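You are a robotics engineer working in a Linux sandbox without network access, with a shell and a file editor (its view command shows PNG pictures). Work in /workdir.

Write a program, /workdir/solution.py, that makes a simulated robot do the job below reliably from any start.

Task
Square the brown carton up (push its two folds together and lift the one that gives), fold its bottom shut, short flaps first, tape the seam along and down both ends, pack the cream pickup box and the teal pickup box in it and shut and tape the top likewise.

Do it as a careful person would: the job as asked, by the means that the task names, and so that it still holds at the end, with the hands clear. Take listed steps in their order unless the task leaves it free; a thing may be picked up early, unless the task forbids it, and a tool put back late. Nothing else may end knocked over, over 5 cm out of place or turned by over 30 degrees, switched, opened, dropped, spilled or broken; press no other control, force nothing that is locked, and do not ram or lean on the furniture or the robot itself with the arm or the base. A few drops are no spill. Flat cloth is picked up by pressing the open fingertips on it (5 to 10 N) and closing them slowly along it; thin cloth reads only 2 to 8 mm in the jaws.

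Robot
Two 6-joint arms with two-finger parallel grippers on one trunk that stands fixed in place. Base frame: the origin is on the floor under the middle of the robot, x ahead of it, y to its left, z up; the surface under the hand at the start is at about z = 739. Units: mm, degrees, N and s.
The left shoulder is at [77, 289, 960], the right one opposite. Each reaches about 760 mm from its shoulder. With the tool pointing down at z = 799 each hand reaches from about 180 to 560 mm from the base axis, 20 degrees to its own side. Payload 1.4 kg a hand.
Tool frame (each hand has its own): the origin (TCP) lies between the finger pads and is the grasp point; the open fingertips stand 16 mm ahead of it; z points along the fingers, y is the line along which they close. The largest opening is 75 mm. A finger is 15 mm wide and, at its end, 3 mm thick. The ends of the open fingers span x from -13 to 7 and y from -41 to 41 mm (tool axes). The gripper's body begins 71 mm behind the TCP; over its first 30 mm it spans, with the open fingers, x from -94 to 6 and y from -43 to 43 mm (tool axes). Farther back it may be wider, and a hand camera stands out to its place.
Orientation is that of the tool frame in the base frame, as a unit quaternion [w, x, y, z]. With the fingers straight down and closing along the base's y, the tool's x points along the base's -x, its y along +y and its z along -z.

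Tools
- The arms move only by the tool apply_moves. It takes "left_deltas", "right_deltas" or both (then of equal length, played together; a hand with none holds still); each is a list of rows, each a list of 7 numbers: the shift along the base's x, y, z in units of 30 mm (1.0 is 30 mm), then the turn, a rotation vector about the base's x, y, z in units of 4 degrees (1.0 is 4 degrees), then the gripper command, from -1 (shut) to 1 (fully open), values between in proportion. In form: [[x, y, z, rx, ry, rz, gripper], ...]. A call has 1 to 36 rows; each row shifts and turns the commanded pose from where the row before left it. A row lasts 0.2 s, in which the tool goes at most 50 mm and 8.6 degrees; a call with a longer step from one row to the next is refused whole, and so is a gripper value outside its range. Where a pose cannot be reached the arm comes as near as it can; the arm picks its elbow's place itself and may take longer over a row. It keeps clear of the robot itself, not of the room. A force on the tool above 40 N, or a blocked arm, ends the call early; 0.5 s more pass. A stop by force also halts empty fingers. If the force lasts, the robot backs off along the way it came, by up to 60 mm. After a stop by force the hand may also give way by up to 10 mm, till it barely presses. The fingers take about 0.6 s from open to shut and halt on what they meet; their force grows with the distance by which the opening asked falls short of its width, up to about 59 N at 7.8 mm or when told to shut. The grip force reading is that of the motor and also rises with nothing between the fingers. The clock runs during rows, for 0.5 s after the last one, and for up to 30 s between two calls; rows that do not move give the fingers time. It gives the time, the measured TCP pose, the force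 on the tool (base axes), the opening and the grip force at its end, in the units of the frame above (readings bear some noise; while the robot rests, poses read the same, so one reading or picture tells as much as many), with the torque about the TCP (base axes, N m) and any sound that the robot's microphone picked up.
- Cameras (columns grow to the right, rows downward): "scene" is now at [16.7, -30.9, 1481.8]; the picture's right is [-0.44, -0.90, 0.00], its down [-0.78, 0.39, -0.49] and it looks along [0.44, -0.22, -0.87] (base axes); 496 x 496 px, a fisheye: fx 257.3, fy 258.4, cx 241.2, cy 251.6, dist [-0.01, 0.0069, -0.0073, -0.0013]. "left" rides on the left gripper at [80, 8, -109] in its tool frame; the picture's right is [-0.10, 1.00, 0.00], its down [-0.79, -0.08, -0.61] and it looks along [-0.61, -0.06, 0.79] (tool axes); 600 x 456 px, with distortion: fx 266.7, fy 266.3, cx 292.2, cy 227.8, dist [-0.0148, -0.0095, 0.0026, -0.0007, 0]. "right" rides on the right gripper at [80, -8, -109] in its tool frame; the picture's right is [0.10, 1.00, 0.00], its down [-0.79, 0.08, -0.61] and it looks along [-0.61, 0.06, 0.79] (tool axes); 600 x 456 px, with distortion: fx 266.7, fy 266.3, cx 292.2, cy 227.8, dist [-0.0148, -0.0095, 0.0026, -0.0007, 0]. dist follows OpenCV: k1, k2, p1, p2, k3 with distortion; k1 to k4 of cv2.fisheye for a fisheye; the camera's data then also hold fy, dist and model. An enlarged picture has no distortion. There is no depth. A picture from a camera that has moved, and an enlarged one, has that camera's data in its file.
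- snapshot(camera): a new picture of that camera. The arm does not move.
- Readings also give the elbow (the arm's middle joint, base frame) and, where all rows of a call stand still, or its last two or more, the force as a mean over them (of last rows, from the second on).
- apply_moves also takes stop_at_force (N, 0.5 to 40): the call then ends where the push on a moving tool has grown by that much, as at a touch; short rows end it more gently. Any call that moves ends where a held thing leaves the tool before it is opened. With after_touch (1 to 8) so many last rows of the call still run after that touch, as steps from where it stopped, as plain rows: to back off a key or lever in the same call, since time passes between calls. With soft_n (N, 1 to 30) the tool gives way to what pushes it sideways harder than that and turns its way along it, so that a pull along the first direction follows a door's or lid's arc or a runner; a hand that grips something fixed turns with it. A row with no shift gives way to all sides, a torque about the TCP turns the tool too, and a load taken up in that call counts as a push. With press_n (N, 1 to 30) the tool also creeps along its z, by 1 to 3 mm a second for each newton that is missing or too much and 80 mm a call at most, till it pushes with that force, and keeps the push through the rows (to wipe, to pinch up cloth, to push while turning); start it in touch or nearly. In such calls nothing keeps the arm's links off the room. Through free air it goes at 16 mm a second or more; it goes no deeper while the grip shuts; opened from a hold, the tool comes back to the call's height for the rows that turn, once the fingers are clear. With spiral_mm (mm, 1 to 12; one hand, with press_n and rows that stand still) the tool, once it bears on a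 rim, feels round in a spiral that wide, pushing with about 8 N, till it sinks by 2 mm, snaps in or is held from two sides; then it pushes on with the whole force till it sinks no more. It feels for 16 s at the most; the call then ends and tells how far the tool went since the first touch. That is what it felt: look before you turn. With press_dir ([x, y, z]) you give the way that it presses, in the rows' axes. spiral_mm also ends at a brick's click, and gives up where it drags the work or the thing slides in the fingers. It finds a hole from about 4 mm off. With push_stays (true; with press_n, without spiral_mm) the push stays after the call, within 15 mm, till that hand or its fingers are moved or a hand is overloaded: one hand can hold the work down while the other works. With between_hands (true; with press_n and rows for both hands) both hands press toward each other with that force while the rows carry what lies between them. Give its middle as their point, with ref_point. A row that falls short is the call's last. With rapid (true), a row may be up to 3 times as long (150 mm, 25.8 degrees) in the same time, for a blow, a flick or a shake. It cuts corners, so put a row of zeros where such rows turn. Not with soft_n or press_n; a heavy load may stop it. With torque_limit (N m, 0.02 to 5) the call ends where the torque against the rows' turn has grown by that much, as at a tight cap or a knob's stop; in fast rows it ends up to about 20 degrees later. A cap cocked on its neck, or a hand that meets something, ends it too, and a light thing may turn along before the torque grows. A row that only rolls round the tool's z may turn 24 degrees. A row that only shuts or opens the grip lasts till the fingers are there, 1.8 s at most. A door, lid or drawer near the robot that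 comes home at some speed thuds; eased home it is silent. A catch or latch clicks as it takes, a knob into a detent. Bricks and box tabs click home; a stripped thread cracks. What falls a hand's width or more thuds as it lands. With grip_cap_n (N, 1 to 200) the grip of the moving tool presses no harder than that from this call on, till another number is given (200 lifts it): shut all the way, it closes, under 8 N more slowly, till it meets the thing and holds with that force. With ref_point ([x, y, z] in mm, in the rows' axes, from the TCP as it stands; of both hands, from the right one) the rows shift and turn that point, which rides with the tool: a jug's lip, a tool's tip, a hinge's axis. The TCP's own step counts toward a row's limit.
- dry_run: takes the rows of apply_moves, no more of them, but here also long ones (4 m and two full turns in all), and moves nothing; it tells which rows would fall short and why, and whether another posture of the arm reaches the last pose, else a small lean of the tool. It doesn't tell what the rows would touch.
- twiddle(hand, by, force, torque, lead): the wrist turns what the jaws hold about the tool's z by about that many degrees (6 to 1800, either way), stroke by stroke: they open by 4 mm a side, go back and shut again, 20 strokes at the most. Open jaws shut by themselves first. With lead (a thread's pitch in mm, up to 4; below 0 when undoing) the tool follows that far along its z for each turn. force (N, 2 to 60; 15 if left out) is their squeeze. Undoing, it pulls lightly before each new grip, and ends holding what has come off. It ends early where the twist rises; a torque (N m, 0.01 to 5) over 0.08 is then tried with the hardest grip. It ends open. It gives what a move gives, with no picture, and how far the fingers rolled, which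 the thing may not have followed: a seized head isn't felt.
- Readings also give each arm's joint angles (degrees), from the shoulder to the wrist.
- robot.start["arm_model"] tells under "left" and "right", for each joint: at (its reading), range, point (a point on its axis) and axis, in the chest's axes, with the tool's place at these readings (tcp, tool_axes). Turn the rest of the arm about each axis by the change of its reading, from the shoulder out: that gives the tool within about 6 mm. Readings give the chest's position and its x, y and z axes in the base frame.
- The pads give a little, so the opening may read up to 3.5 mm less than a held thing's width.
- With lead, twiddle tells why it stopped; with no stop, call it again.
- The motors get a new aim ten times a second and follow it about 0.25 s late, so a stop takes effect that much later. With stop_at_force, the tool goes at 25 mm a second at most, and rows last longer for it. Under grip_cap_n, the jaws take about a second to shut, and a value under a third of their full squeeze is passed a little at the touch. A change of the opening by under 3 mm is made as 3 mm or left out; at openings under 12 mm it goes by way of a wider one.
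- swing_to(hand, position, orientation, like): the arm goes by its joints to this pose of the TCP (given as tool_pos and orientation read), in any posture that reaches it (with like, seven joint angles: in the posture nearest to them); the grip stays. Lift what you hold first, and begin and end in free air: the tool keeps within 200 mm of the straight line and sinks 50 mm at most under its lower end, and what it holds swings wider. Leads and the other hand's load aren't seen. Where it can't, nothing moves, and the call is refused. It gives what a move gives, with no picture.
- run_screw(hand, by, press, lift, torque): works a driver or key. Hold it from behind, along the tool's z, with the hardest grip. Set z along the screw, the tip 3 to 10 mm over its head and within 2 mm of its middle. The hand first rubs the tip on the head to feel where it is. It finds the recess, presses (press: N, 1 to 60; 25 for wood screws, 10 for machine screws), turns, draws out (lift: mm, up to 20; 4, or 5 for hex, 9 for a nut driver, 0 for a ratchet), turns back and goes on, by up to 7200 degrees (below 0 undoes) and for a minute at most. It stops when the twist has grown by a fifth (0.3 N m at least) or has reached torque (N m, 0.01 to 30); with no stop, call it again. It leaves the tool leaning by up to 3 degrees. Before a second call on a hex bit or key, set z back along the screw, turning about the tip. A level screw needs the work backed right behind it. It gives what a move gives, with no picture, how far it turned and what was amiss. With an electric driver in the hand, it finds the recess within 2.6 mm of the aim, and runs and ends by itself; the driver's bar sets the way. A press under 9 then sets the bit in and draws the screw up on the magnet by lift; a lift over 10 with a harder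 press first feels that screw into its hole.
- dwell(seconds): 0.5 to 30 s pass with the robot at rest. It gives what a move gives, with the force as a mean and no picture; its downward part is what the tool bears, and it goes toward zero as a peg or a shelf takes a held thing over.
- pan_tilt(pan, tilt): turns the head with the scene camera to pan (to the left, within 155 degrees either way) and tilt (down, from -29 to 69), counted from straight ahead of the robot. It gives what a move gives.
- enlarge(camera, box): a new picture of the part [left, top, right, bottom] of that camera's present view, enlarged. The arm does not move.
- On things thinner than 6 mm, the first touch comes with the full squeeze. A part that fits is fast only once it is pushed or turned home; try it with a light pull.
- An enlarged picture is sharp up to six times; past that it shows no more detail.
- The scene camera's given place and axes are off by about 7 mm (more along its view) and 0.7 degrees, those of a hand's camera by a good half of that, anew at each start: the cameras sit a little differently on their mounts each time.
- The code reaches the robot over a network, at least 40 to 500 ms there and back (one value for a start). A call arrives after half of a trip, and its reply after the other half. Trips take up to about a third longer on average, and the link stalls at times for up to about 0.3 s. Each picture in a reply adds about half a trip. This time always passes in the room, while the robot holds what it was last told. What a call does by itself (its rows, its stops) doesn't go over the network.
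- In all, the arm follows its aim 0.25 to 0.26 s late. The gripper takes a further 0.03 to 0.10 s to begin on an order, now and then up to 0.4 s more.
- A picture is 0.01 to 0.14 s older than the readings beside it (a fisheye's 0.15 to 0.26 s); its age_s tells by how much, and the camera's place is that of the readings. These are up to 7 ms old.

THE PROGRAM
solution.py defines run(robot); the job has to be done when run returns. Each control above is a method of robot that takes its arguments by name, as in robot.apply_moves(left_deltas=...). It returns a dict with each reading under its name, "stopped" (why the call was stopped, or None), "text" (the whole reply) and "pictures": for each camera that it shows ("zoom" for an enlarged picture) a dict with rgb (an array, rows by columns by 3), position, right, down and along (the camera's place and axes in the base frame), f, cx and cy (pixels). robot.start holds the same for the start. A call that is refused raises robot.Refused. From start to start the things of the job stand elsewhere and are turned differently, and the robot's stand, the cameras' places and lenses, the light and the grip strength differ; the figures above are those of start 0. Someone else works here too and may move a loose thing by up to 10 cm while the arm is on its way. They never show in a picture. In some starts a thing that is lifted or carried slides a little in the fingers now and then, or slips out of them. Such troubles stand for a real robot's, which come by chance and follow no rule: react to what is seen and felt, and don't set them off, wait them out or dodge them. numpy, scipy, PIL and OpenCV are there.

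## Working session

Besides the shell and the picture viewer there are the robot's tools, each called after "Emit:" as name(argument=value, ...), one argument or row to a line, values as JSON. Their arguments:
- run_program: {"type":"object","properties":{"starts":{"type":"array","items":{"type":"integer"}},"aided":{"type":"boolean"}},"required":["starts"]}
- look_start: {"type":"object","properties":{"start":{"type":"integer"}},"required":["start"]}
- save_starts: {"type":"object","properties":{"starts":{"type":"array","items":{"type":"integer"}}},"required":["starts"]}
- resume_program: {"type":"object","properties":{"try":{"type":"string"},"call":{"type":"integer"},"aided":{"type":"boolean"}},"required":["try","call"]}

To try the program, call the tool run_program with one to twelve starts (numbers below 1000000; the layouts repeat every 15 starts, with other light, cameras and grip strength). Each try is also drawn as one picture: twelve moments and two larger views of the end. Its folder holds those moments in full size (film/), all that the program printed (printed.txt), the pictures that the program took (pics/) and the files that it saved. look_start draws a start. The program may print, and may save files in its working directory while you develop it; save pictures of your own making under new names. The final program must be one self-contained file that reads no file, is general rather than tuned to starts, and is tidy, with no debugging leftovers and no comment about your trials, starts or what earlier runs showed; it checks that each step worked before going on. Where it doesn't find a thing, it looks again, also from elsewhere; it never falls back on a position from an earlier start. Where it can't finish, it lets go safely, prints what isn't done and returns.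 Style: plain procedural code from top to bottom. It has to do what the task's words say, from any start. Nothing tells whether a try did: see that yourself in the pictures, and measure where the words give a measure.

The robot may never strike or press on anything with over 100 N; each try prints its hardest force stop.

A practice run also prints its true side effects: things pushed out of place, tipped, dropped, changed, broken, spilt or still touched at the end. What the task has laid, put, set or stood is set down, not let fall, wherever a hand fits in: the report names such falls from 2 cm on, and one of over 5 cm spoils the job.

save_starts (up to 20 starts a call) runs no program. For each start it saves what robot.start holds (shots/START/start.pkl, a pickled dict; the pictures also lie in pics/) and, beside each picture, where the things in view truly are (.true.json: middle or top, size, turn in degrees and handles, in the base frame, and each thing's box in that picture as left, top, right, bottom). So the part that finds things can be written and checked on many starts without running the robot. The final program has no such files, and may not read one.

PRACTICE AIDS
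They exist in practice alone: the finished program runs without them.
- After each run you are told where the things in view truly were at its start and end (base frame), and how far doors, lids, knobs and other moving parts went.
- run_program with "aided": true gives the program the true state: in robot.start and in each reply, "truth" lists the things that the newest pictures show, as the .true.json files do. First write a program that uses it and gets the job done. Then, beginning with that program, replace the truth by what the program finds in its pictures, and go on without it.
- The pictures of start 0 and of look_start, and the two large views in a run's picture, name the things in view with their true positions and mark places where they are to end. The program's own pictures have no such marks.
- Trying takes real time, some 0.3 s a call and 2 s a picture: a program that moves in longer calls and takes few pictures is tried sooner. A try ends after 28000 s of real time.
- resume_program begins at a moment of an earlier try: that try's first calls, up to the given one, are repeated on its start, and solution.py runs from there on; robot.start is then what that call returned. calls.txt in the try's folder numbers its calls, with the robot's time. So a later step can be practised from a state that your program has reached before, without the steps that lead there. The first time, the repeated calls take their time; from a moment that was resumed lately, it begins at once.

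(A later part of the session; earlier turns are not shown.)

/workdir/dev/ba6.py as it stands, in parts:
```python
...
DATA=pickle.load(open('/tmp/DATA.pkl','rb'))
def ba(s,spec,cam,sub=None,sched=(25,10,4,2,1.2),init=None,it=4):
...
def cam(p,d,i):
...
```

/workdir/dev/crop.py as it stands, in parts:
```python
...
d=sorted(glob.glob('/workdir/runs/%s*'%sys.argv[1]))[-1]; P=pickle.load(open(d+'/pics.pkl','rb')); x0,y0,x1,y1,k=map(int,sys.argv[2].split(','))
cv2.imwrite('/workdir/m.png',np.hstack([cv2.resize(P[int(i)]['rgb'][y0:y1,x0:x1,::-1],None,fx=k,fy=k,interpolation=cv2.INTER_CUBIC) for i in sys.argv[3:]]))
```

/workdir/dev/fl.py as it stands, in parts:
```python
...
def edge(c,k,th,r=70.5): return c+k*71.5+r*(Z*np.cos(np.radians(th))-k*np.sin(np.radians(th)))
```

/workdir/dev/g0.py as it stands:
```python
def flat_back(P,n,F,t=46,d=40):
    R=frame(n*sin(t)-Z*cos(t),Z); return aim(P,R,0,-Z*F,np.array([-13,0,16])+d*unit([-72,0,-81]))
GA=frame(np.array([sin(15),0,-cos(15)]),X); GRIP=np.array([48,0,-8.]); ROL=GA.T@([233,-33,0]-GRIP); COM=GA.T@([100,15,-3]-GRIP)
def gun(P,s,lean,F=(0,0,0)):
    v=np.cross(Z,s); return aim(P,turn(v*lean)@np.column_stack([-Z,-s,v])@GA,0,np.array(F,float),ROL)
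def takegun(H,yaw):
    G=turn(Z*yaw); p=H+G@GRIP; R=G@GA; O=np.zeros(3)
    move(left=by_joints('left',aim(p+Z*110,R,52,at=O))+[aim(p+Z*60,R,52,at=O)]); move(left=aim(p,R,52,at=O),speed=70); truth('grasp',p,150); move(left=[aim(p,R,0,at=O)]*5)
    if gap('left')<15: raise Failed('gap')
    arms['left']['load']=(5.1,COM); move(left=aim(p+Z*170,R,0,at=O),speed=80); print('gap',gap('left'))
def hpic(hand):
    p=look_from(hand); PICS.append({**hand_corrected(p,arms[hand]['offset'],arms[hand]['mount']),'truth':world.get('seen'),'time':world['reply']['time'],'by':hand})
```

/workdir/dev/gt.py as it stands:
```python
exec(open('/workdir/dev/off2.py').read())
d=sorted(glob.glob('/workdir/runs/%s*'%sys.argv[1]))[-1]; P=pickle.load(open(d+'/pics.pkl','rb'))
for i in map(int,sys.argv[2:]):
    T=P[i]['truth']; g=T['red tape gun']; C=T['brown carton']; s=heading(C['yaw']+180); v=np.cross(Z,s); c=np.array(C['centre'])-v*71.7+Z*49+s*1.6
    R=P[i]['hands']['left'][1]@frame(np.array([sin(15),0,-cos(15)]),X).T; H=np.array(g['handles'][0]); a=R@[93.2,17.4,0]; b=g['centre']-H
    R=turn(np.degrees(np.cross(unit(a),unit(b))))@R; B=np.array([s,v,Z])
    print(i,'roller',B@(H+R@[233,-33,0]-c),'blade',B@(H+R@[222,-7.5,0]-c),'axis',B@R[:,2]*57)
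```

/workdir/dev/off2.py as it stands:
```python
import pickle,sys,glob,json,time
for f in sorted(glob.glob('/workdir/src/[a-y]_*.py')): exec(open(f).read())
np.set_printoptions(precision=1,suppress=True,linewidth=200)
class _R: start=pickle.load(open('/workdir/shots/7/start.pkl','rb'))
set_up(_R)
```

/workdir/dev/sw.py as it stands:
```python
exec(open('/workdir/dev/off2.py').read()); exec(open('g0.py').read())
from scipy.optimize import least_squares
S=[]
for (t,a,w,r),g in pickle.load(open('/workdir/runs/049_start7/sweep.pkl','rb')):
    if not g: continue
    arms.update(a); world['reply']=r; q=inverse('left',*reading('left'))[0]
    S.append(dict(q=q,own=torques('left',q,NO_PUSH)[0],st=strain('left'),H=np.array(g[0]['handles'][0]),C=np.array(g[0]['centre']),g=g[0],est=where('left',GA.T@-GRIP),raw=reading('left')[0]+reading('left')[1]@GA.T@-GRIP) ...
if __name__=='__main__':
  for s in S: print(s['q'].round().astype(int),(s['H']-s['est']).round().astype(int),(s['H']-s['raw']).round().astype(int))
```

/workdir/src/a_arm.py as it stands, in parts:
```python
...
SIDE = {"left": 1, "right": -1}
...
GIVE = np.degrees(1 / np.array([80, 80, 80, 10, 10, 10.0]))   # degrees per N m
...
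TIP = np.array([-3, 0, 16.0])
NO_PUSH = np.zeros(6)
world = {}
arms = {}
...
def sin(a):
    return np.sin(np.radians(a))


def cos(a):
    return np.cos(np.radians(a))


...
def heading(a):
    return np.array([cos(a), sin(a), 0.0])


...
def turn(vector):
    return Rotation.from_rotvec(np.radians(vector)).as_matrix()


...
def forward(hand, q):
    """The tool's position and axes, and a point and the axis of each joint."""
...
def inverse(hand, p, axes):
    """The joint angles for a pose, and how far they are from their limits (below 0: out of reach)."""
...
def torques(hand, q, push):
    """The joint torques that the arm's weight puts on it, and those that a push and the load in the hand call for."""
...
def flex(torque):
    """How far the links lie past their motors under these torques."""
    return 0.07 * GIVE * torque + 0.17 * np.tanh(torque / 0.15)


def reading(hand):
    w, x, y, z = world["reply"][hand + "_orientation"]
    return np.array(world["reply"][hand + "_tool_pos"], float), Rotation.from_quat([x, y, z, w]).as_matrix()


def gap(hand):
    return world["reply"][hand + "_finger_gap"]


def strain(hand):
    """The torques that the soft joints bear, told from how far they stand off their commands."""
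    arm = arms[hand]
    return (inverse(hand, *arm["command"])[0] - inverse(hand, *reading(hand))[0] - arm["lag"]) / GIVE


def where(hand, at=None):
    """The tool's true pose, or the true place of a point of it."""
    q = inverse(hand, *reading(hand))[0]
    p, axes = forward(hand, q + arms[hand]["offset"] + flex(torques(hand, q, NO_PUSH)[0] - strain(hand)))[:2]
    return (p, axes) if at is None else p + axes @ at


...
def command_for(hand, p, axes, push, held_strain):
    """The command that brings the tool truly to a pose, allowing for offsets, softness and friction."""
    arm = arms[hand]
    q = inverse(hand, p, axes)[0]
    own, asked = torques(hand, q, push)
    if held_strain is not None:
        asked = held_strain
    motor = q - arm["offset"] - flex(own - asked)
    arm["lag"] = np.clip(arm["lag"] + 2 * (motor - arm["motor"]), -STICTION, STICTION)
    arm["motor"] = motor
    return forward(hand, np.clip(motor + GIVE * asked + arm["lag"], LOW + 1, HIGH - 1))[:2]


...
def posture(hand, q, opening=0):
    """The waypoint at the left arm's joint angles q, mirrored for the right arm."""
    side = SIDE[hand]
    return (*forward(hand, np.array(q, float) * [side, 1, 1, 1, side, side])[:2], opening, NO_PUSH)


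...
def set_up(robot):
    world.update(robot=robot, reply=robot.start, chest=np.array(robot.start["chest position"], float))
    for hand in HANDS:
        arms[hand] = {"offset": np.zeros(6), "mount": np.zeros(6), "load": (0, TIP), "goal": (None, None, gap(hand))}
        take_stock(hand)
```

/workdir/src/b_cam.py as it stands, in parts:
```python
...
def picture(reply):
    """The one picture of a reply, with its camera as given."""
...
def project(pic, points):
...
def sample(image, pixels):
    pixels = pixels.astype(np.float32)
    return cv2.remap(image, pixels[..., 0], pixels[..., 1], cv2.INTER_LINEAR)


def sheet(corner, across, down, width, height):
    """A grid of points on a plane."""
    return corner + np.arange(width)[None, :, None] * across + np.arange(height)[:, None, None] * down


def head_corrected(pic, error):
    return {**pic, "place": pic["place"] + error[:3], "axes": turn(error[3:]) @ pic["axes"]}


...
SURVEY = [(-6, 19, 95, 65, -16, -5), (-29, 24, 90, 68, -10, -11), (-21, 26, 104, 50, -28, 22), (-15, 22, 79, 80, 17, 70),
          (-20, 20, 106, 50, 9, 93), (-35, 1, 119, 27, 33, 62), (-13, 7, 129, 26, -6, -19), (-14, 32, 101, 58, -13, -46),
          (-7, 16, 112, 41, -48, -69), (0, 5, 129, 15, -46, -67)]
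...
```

```bash
cd /workdir/dev && cat > sw2.py <<'E'
__name__='x'; exec(open('sw.py').read())
for d in ('047','048'):
    L=pickle.load(open('/workdir/runs/%s_start7/log2.pkl'%d,'rb'))
    for p in pickle.load(open('/workdir/runs/%s_start7/pics.pkl'%d,'rb')):
        l=[l for l in L if l[0]==p['time']]
        if not l: continue
        arms.update(l[0][1]); world['reply']=l[0][3]; q=inverse('left',*reading('left'))[0]; g=p['truth']['red tape gun']
        S.append(dict(q=q,own=torques('left',q,NO_PUSH)[0],st=strain('left'),H=np.array(g['handles'][0]),C=np.array(g['centre'])))
use=[s for s in S if s['q'][2]>52]
np.set_printoptions(precision=2)
def pred(d,s):
    t=s['own']-s['st']; k=d.get('k',np.zeros(6)); b=d.get('b',np.zeros(6))
    fl=(0.07+k)*GIVE*t+(0.17+b)*np.tanh(t/.15)
    p,R=forward('left',s['q']+d['off']+fl)[:2]; p1=forward('left',s['q']+fl)[0]; p0=forward('left',s['q'])[0]
    if 'a' in d: p=p+d['a'][0]*(p1-p)+d['a'][1]*(p0-p1)
    if 'tilt' in d: R=turn(d['tilt'])@R
    p=p+d.get('base',0)+R@d['g']; R=R@turn(d['gr'])
    return np.r_[p+R@GA.T@-GRIP-s['H'],p+R@GA.T@([93.2,17.4,0]-GRIP)-s['C']]
def fit(spec):
    sp=np.concatenate(list(spec.values())); cut=np.cumsum([len(v) for v in spec.values()])[:-1]; D=lambda e: dict(zip(spec,np.split(e,cut)))
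    r=least_squares(lambda e: np.r_[np.concatenate([pred(D(e),s) for s in use]),e/sp],np.zeros(len(sp)))
    print('rms',np.sqrt((r.fun[:-len(sp)].reshape(-1,6)**2).mean(0)),D(r.x)); return D(r.x)
B={'off':[3]*6,'g':[5,1,5],'gr':[.5,3,.5]}
fit(B); d=fit({**B,'base':[10]*3}); fit({**B,'base':[10]*3,'a':[1,1]}); d=fit({**B,'base':[10]*3,'k':[.1]*6,'b':[.3]*6})
for s in S:
    if s['q'][2]<=52 and s['q'][2]<43: print(s['q'].round(),pred(d,s)[:3].round())
E
python3 sw2.py
```

```text
rms [3.12 3.66 3.99 3.44 3.29 4.24] {'off': array([ 1.04,  0.3 , -0.17,  1.93, -0.93,  1.1 ]), 'g': array([-6.52, -1.01, 10.13]), 'gr': array([-0.1 ,  1.38,  0.2 ])}
rms [1.6  1.55 1.7  1.29 1.8  1.88] {'off': array([ 1.31, -1.3 ,  1.48,  1.55, -2.3 ,  1.34]), 'g': array([-3.77, -0.32,  6.34]), 'gr': array([-0.04,  1.37,  0.09]), 'base': array([12.68, -3.11, -0.79])}
rms [1.59 1.37 1.57 1.12 1.66 1.75] {'off': array([ 1.15, -0.8 ,  1.3 ,  1.9 , -2.1 ,  1.51]), 'g': array([-4.55, -1.03,  6.03]), 'gr': array([-0.11,  0.93,  0.24]), 'base': array([12.84, -2.7 , -1.87]), 'a': array([-0.11,  0.42])}
rms [1.42 1.42 1.2  1.03 1.47 1.33] {'off': array([ 1.02, -0.13,  0.55,  2.77, -2.22,  1.49]), 'g': array([-4.27, -0.73,  5.86]), 'gr': array([-0.08,  1.15,  0.17]), 'base': array([12.42, -1.32, -2.32]), 'k': array([ 0.09, -0.11, -0.  ,  0.02, -0.03, -0.  ]), 'b': array([-0.17, -0.  ,  0.01, -0.73,  0.18, -0.26])}
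[  8.  14.  21.  20. -32.  -1.] [ 2. -1.  1.]
[  7.  16.  21.  22. -32.  -0.] [-1. -3.  3.]
[  8.  16.  27.  22. -32.  -0.] [ 0. -1.  1.]
[  8.  15.  33.  21. -32.  -1.] [ 2.  1. -1.]
[  7.  15.  41.  21. -33.  -1.] [ 0. -2. -0.]
[  3.  37.  40.  22. -71. -19.] [1. 1. 2.]
[  3.  44.  24.  30. -71. -19.] [7. 8. 7.]
[  3.  37.  39.  22. -38. -19.] [1. 5. 4.]
[  3.  46.  21.  31. -38. -19.] [ 7. 10. 10.]
[ -2.  59.  26.  33. -72. -18.] [13. 12.  9.]
[ -2.  55.  42.  20. -73. -19.] [7. 5. 8.]
[ -3.  49.  43.  25. -71. -20.] [5. 7. 4.]
[ -2.  59.  25.  35. -72. -19.] [13. 13.  7.]
[ -2.  59.  24.  35. -72. -18.] [13. 14.  7.]
[ -3.  56.  21.  42. -68.  -3.] [12. 10. 11.]
[ -3.  51.  31.  37. -67.  -4.] [8. 8. 8.]
```

```bash
cd /workdir/dev
cat > ba7.py <<'E'
__name__='x'; exec(open('ba6.py').read()); import itertools
def cam2(p,d,i):
    c=cam(p,d,i); h=p['hand'][0]; return {**c,'place':c['place']+d['b'+h]}
def check(s,d):
    st=pickle.load(open('/workdir/shots/%s/start.pkl'%s,'rb')); world['reply']=st; o=[]
    for c in ('left','right','scene'):
        p=picture({'pictures':{c:st['pictures'][c]}})
        if c=='scene': pc=head_corrected(p,d['head'])
        else:
            q=inverse(c,*reading(c))[0]; p.update(hand=c,joints=q,flex=flex(torques(c,q,NO_PUSH)[0])); pc=cam2(p,d,-1)
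        for t in json.load(open('/workdir/shots/%s/pics/000_%s.true.json'%(s,c)))['things']:
            if 'box' in t and 'teal' in t['name']:
                u=project(pc,np.array(t['centre'])+(np.array(list(itertools.product((-.5,.5),repeat=3)))*t['size'])@turn(Z*t['yaw']).T); o+=[c,((u.min(0)+u.max(0)-t['box'][:2]-t['box'][2:])/2).round(1)]
    print('     check',*o)
B2={**B,'ol':[1,.7,.7,2,2,2],'or':[1,.7,.7,2,2,2],'bl':[7]*3,'br':[7]*3}
R={}
for s in ('7','13','2'):
    for x in ({},{'flex':[.5]*6}):
        print(s,end=''); d,P,n,sd,_=ba(s,{**B2,**x},cam2); print('   ',*[y for k,v in d.items() if k[0]!='m' for y in (k,v.round(1))]); check(s,d); R[s,len(x)]=d,P,n
        Q=P[(n>=2)&(abs(P[:,2]-DATA[s][4][0])<14)]; print('     table',DATA[s][4],len(Q),np.percentile(Q[:,2],[10,30,50,70,90]))
pickle.dump(R,open('R7.pkl','wb'))
E
python3 ba7.py
```

```text
7 inl 3767 2842 1356 med 0.681 prior 18.4 / 36
    ol [ 0.7 -0.2  0.2  3.3 -2.1  1. ] or [-0.1  0.2  0.1  0.1 -0.3  3.2] head [-0.4  0.8 -0.8 -0.2  0.9  0.2] bl [ 7.7 -0.4 -3. ] br [-6.9 -2.   4. ]
     check left [5.4 8.6] right [1.  9.2] scene [-2.2 -5.6]
     table [738.0] 34 [733.54 735.77 739.97 744.68 746.14]
7 inl 3786 3037 1534 med 0.605 prior 21.1 / 42
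    ol [ 0.7  0.1  0.3  3.3 -2.1  1. ] or [-0.1  0.4  0.2  0.1 -0.3  3.2] head [-0.7  0.5 -0.6 -0.2  0.8  0.2] bl [ 8.1  0.1 -3.1] br [-6.7 -1.6  3.9] flex [ 0.1 -0.6 -0.1 -0.2  0.  -0.5]
     check left [5.3 8.7] right [0.8 9.2] scene [-2.1 -5.6]
     table [738.0] 35 [733.81 736.65 740.25 744.62 746.11]
13 inl 3995 3162 1633 med 0.604 prior 23.4 / 36
    ol [-0.2  0.3 -0.4  0.6  0.9  1.3] or [ 0.4  0.5 -0.5  0.5 -0.9 -0.9] head [ 6.2 -0.7 -0.5 -0.7  0.6 -0. ] bl [-5.9  0.1 -0. ] br [-6.2  2.1  0.7]
     check right [-5.4  9.4] scene [ 0.2 -4.2]
     table [733.0] 46 [726.7  729.45 735.77 738.94 740.9 ]
13 inl 4015 3280 1812 med 0.557 prior 21.9 / 42
    ol [-0.2 -0.1  0.1  0.5  0.9  1.3] or [ 0.4  0.  -0.1  0.5 -0.8 -0.9] head [ 5.6 -0.9 -1.  -0.6  0.6 -0. ] bl [-5.2 -0.5  0.7] br [-5.8  3.2  0.7] flex [-0.1  0.2 -0.2 -0.2  0.1 -0.3]
     check right [-5.7  9.9] scene [ 0.2 -4.3]
     table [733.0] 46 [727.96 731.22 736.85 739.32 741.77]
2 inl 2868 2221 1247 med 0.631 prior 27.5 / 36
    ol [-1.6  0.4 -0.   0.4  3.6  1.9] or [-0.5  0.2 -0.4  2.5  0.7 -1.6] head [ 0.6 -1.4 -9.7  0.4  0.3  0.3] bl [-2.5  0.4  9.8] br [1.2 4.  3.4]
     check left [-0.   4.5] right [-3.7  6.5] scene [ 0.3 -2.2]
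     table [742.0] 40 [738.12 741.83 745.87 751.07 754.16]
2 inl 2905 2338 1384 med 0.563 prior 28.4 / 42
    ol [-1.6  0.1  0.4  0.3  3.6  1.9] or [-0.5 -0.1 -0.1  2.6  0.7 -1.6] head [ 0.  -1.6 -9.5  0.4  0.3  0.3] bl [-1.8  0.3  9.7] br [1.8 4.5 3.2] flex [-0.  -0.1 -0.1 -0.3 -0.  -0.5]
     check left [1.  4.4] right [-5.3  6.2] scene [ 0.3 -2.2]
     table [742.0] 37 [740.03 743.14 747.12 752.13 755.04]
```

```bash
cd /workdir/dev && cat > /tmp/a.py <<'E'
exec(open('/workdir/dev/off2.py').read()); o=[]
for s in range(15):
    st=pickle.load(open('/workdir/shots/%d/start.pkl'%s,'rb')); p=picture({'pictures':{'s':st['pictures']['scene']}})
    im=sample(p['rgb'],project(p,sheet(np.array([850,750,740.]),-Y*2.5,-X*2.5,560,300)))[:,:,::-1].copy()
    for x in (200,400,600):
        for y in (-400,-200,0,200,400): cv2.circle(im,(int((750-y)/2.5),int((850-x)/2.5)),2,(0,255,0) if (x,y)!=(400,0) else (255,0,0),-1)
    cv2.putText(im,str(s),(4,20),0,.7,(0,255,255),2); o.append(im)
cv2.imwrite('/workdir/m.png',np.vstack([np.hstack(o[i:i+3]) for i in range(0,15,3)]))
E
python3 /tmp/a.py
```

```text
(no output)
```

View /workdir/m.png

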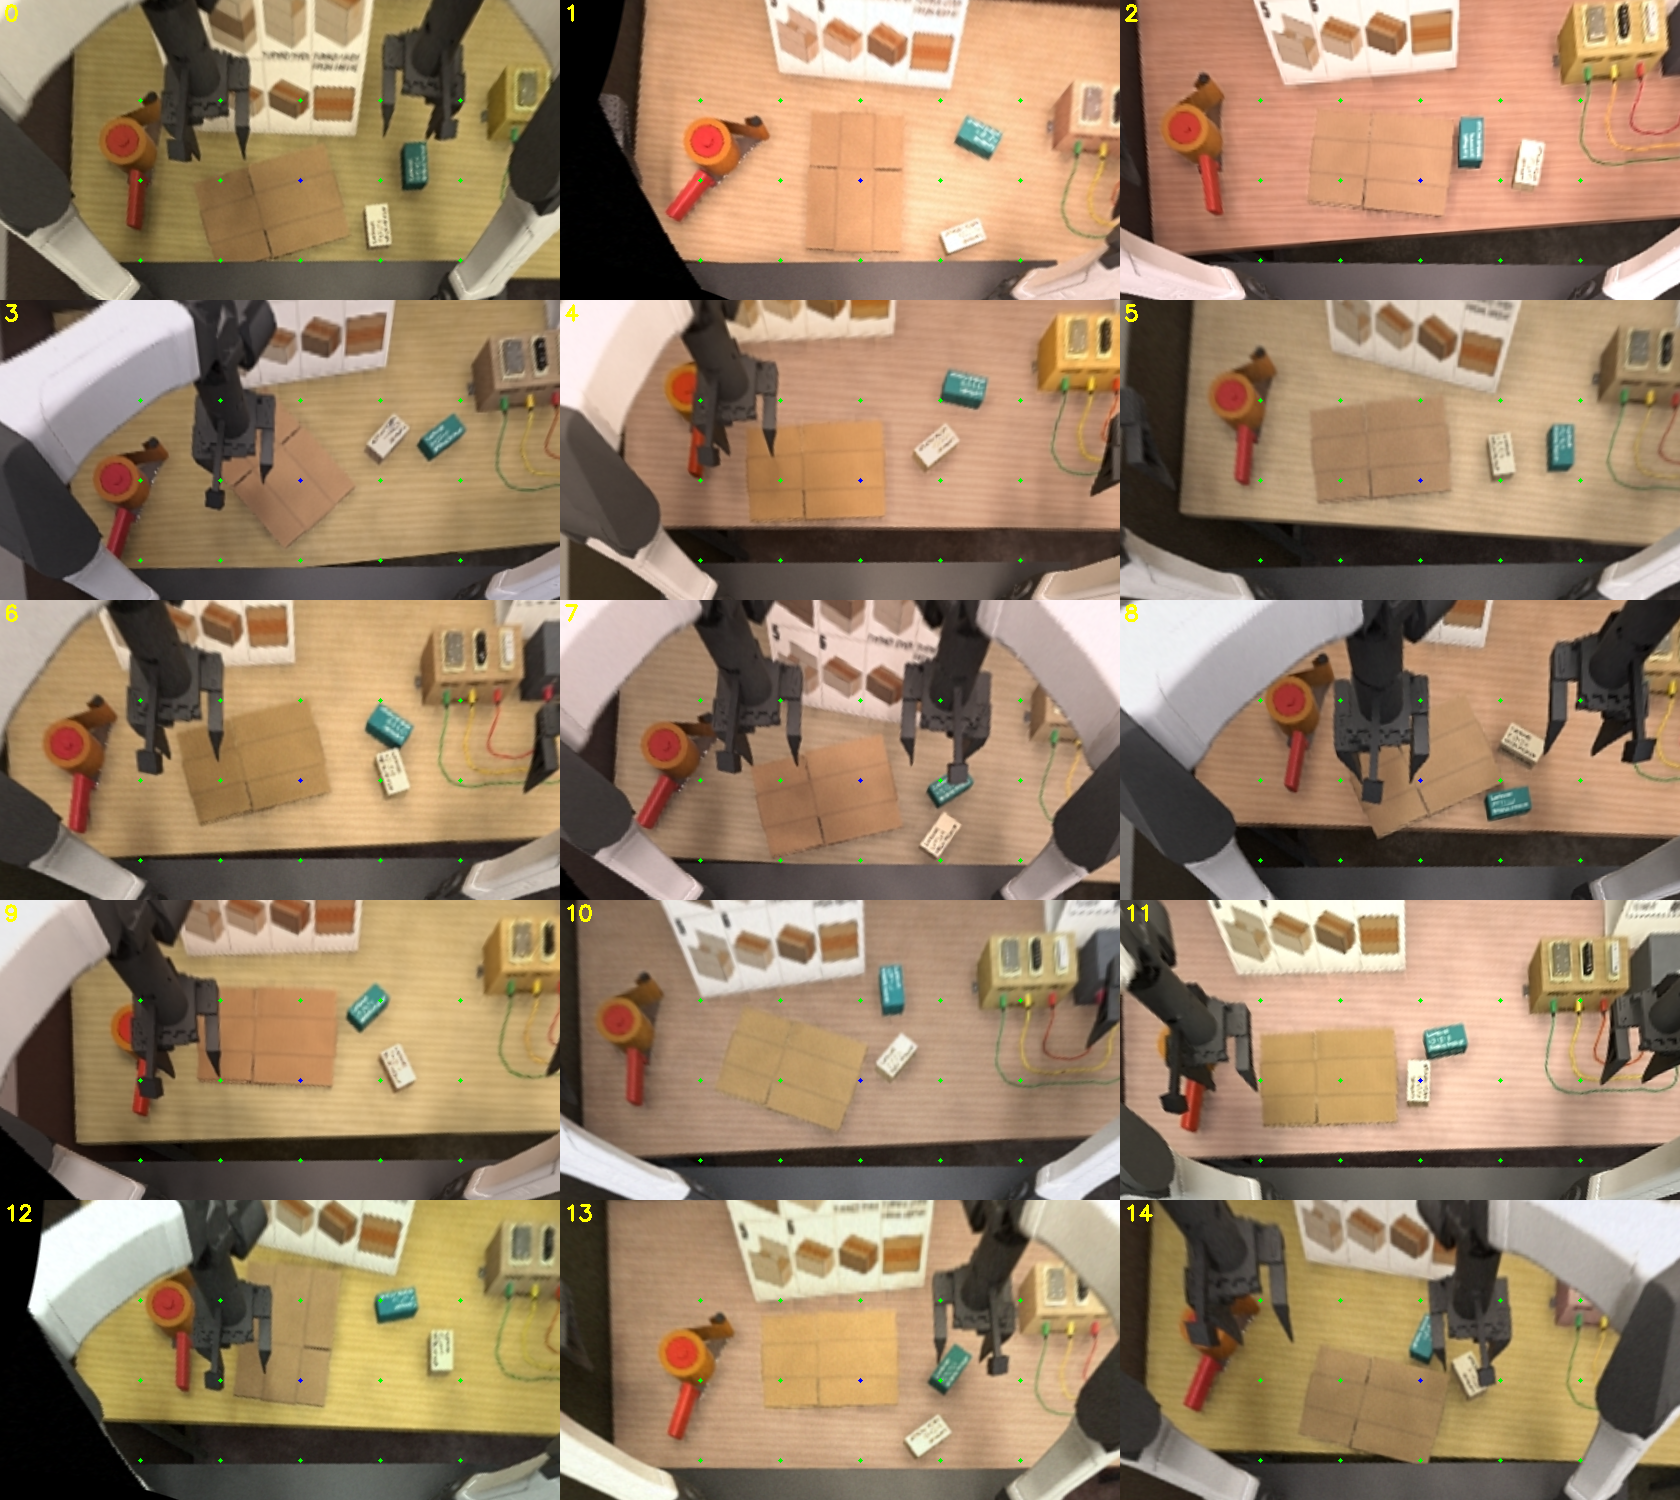

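```bash
cd /workdir/dev
cat > /tmp/a.py <<'E'
exec(open('/workdir/dev/off2.py').read()); exec(open('g0.py').read())
def comp(h,w,at):
    q=inverse(h,*w[:2])[0]; p,R,P,A=forward(h,q); J=np.cross(A,p+R@at-P); return J.T@np.diag(np.radians(GIVE)/1000)@J
for cx in (345,420):
  for cy in (-40,40):
    for psi in (10,25,45,60,75,90):
        c=np.array([cx,cy,903.]); s=heading(psi); B=np.array([s,np.cross(Z,s),Z]); o=[]
        for x,z,l,f in ((-116,-110,0,7),(116,-110,55,-7),(130,20,55,0)):
            w=gun(c+s*x+Z*z,s,l); q,m=inverse('left',*w[:2]); o+=[q.round().astype(int)]
        print(cx,cy,psi,*o,(B@comp('left',w,ROL)@B.T).round()[[0,0,2,1],[0,2,2,1]])
E
python3 /tmp/a.py
```

```text
345 -40 10 [-63 -11 147 -31 -16   4] [-14  80  21  25 -75 -21] [-14  67  21  40 -76 -19] [11. -5.  7.  2.]
345 -40 25 [-72  -2 140 -33   7  -2] [ -9  52  79 -19 -67 -35] [ -8  47  59   8 -68 -34] [11. -4.  6.  4.]
345 -40 45 [-77  11 125 -28  31  -9] [ -2  34 117 -46 -54 -44] [ -1  20 103 -18 -56 -43] [10. -2.  6.  5.]
345 -40 60 [-78  21 110 -19  45 -16] [  1  22 141 -61 -43 -48] [  3   2 126 -26 -45 -47] [ 9. -2.  6.  7.]
345 -40 75 [-76  32  92  -4  58 -25] [  1   9 162 -72 -28 -51] [  4 -21 145 -24 -31 -51] [ 7. -2.  8.  8.]
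345 -40 90 [-74  45  66  22  68 -41] [ -8  -9 181 -74  -4 -55] [ -3 -50 157  -8  -9 -55] [ 6. -3. 12.  9.]
345 40 10 [-52 -31 158 -21 -27   8] [ -7  78  21  56 -81   8] [ -6  65  21  71 -81  10] [11. -7.  9.  2.]
345 40 25 [-65 -22 154 -28   0   0] [  0  51  78  -4 -75 -22] [  1  48  53  25 -76 -20] [11. -5.  7.  2.]
345 40 45 [-73  -5 142 -30  27  -8] [  9  34 115 -38 -65 -37] [ 10  22  99  -9 -66 -36] [11. -4.  5.  4.]
345 40 60 [-75   6 130 -25  43 -14] [ 15  22 137 -54 -56 -43] [ 17   4 122 -20 -58 -42] [10. -3.  5.  5.]
345 40 75 [-73  16 115 -14  55 -23] [ 20  10 158 -66 -47 -47] [ 23 -16 141 -22 -49 -46] [ 9. -2.  5.  6.]
345 40 90 [-71  27  97   5  66 -36] [ 22  -7 179 -71 -34 -50] [ 27 -44 155 -10 -39 -49] [ 7. -2.  6.  7.]
420 -40 10 [-50  -1 138 -30 -29   8] [-13  80  21  29 -77 -17] [-12  69  21  42 -77 -15] [11. -6.  8.  2.]
420 -40 25 [-59   4 133 -33  -6   2] [ -7  75  34   5 -68 -34] [ -7  68  21  26 -69 -33] [11. -4.  7.  4.]
420 -40 45 [-66  16 119 -29  20  -6] [ -2  46  94 -35 -55 -44] [ -1  36  78  -9 -56 -43] [11. -2.  7.  5.]
420 -40 60 [-68  26 104 -21  36 -11] [  1  32 121 -52 -43 -48] [  3  17 108 -23 -44 -47] [10. -2.  7.  7.]
420 -40 75 [-68  36  86  -8  50 -19] [  1  20 145 -65 -28 -51] [  3  -3 131 -29 -30 -51] [ 8. -2.  8.  8.]
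420 -40 90 [-66  50  59  14  62 -30] [ -6   8 165 -74  -7 -55] [ -2 -25 148 -24 -10 -54] [ 7. -3. 12.  9.]
420 40 10 [-38 -15 149 -24 -40  13] [ -6  79  21  59 -81  12] [ -5  67  21  72 -81  14] [11. -7.  9.  3.]
420 40 25 [-50 -10 147 -31 -15   4] [  0  76  29  20 -75 -22] [  1  67  21  39 -75 -21] [11. -5.  7.  3.]
420 40 45 [-60   1 136 -32  14  -4] [  8  46  91 -28 -64 -38] [  9  38  74  -2 -65 -37] [11. -3.  6.  4.]
420 40 60 [-63  12 124 -28  32  -9] [ 12  33 118 -47 -54 -44] [ 14  19 104 -18 -55 -43] [10. -2.  6.  5.]
420 40 75 [-63  22 109 -19  46 -16] [ 15  21 142 -61 -42 -48] [ 18   1 127 -26 -44 -48] [ 9. -2.  6.  7.]
420 40 90 [-62  32  91  -3  58 -26] [ 15   8 163 -72 -27 -52] [ 18 -22 146 -24 -30 -51] [ 7. -2.  8.  8.]
```

```bash
cd /workdir/dev
python3 - <<'E'
import re
a=open('/workdir/src/a_arm.py').read()
a=a.replace("""flex(torques(hand, q, NO_PUSH)[0] - strain(hand)))[:2]
    return""","""flex(torques(hand, q, NO_PUSH)[0] - strain(hand)))[:2]
    p = p + arms[hand]["stand"]
    return""")
a=a.replace("""    q = inverse(hand, p, axes)[0]
    own, asked""","""    q = inverse(hand, p - arm["stand"], axes)[0]
    own, asked""")
a=a.replace('''{"offset": np.zeros(6), "mount": np.zeros(6), "load": (0, TIP), "goal": (None, None, gap(hand))}''','''{"offset": np.zeros(6), "mount": np.zeros(6), "stand": np.zeros(3), "load": (0, TIP),
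                      "goal": (None, None, gap(hand))}''')
open('/workdir/src/a_arm.py','w').write(a)
E
cat > hm.py <<'E'
def hand_points(hand,g=0):
    P=[]
    for t in np.linspace(0,1,9):
        for x in np.linspace(-13-72*t,7-7*t,5):
            for sd in(-1,1): P+=[(x,sd*(g/2+3+25*t),16-81*t),(x,sd*g/2,16-81*t)]
    P+=[(x,y,z) for x in np.linspace(-94,6,6) for y in np.linspace(-43,43,5) for z in(-71,-86,-101)]
    P+=[(-44+31*cos(a),31*sin(a),z) for a in range(0,360,45) for z in range(-200,-100,20)]
    P+=[(x,0,-109+z) for x in range(-10,80,10) for z in(-4,4)]
    P+=[np.array([80,8*SIDE[hand],-109])+turn(-38*Y)@[a,b,c] for a in(-13,13) for b in(-13,13) for c in(-13,13)]
    return np.array(P,float)
def arm_points(hand,w,g=0):
    P=w[0]+hand_points(hand,g)@w[1].T; J=forward(hand,inverse(hand,*w[:2])[0])[2]
    L=np.vstack([np.linspace(J[i],J[i+1],8) for i in(1,2,3)])
    return np.vstack([P]+[L+36*d for d in np.r_[np.eye(3),-np.eye(3)]])
E
python3 -c "
exec(open('off2.py').read()); exec(open('hm.py').read())
Q=[(30,10,80,70,0,0)]+SURVEY+[(30,10,80,70,0,0)]
for a,b in zip(Q,Q[1:]):
    P=np.vstack([arm_points('left',posture('left',np.array(a)*(1-s)+np.array(b)*s)) for s in np.linspace(0,1,6)]); L=P[(P[:,2]<1020)&(P[:,1]<400)]
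    print(b,P.min(0).round(),(L[:,0]-.25*(L[:,2]-740)).max().round())
for s in range(15):
    st=pickle.load(open('/workdir/shots/%d/start.pkl'%s,'rb')); print(s,st['left_tool_pos'],st['right_tool_pos'],end='; ')
"
```

```text
(-6, 19, 95, 65, -16, -5) [ 41. 194. 915.] 401.0
(-29, 24, 90, 68, -10, -11) [ 41.  50. 905.] 401.0
(-21, 26, 104, 50, -28, 22) [ 41.  50. 841.] 402.0
(-15, 22, 79, 80, 17, 70) [ 43.  69. 841.] 412.0
(-20, 20, 106, 50, 9, 93) [ 43. 126. 864.] 404.0
(-35, 1, 119, 27, 33, 62) [ 40.  86. 864.] 404.0
(-13, 7, 129, 26, -6, -19) [ 40.  86. 831.] 378.0
(-14, 32, 101, 58, -13, -46) [ 43. 123. 823.] 421.0
(-7, 16, 112, 41, -48, -69) [ 43.  92. 823.] 421.0
(0, 5, 129, 15, -46, -67) [ 44.  92. 924.] 406.0
(30, 10, 80, 70, 0, 0) [ 41. 135. 924.] 401.0
0 [315.2, 110.2, 977.4] [369.1, -203.2, 950.8]; 1 [295.9, 408.5, 956.0] [218.8, -510.8, 976.2]; 2 [252.9, 476.5, 1020.9] [340.4, -506.5, 955.5]; 3 [309.0, 123.2, 949.4] [314.6, -535.2, 951.5]; 4 [338.9, 201.0, 976.3] [273.7, -452.0, 953.6]; 5 [264.9, 459.4, 1004.0] [324.1, -526.1, 953.8]; 6 [294.4, 160.4, 1009.1] [267.0, -460.9, 959.9]; 7 [309.4, 127.0, 987.6] [305.9, -136.5, 992.7]; 8 [268.9, 53.2, 1003.1] [318.0, -232.8, 995.9]; 9 [287.7, 168.5, 989.2] [268.5, -455.9, 1019.6]; 10 [268.8, 578.1, 946.5] [371.6, -459.8, 947.0]; 11 [290.9, 344.1, 954.9] [306.3, -378.8, 950.9]; 12 [323.2, 90.8, 947.7] [226.5, -500.6, 1023.5]; 13 [327.3, 521.6, 947.3] [347.3, -190.3, 945.7]; 14 [321.4, 232.4, 1022.9] [322.8, -87.5, 943.0]; 
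```

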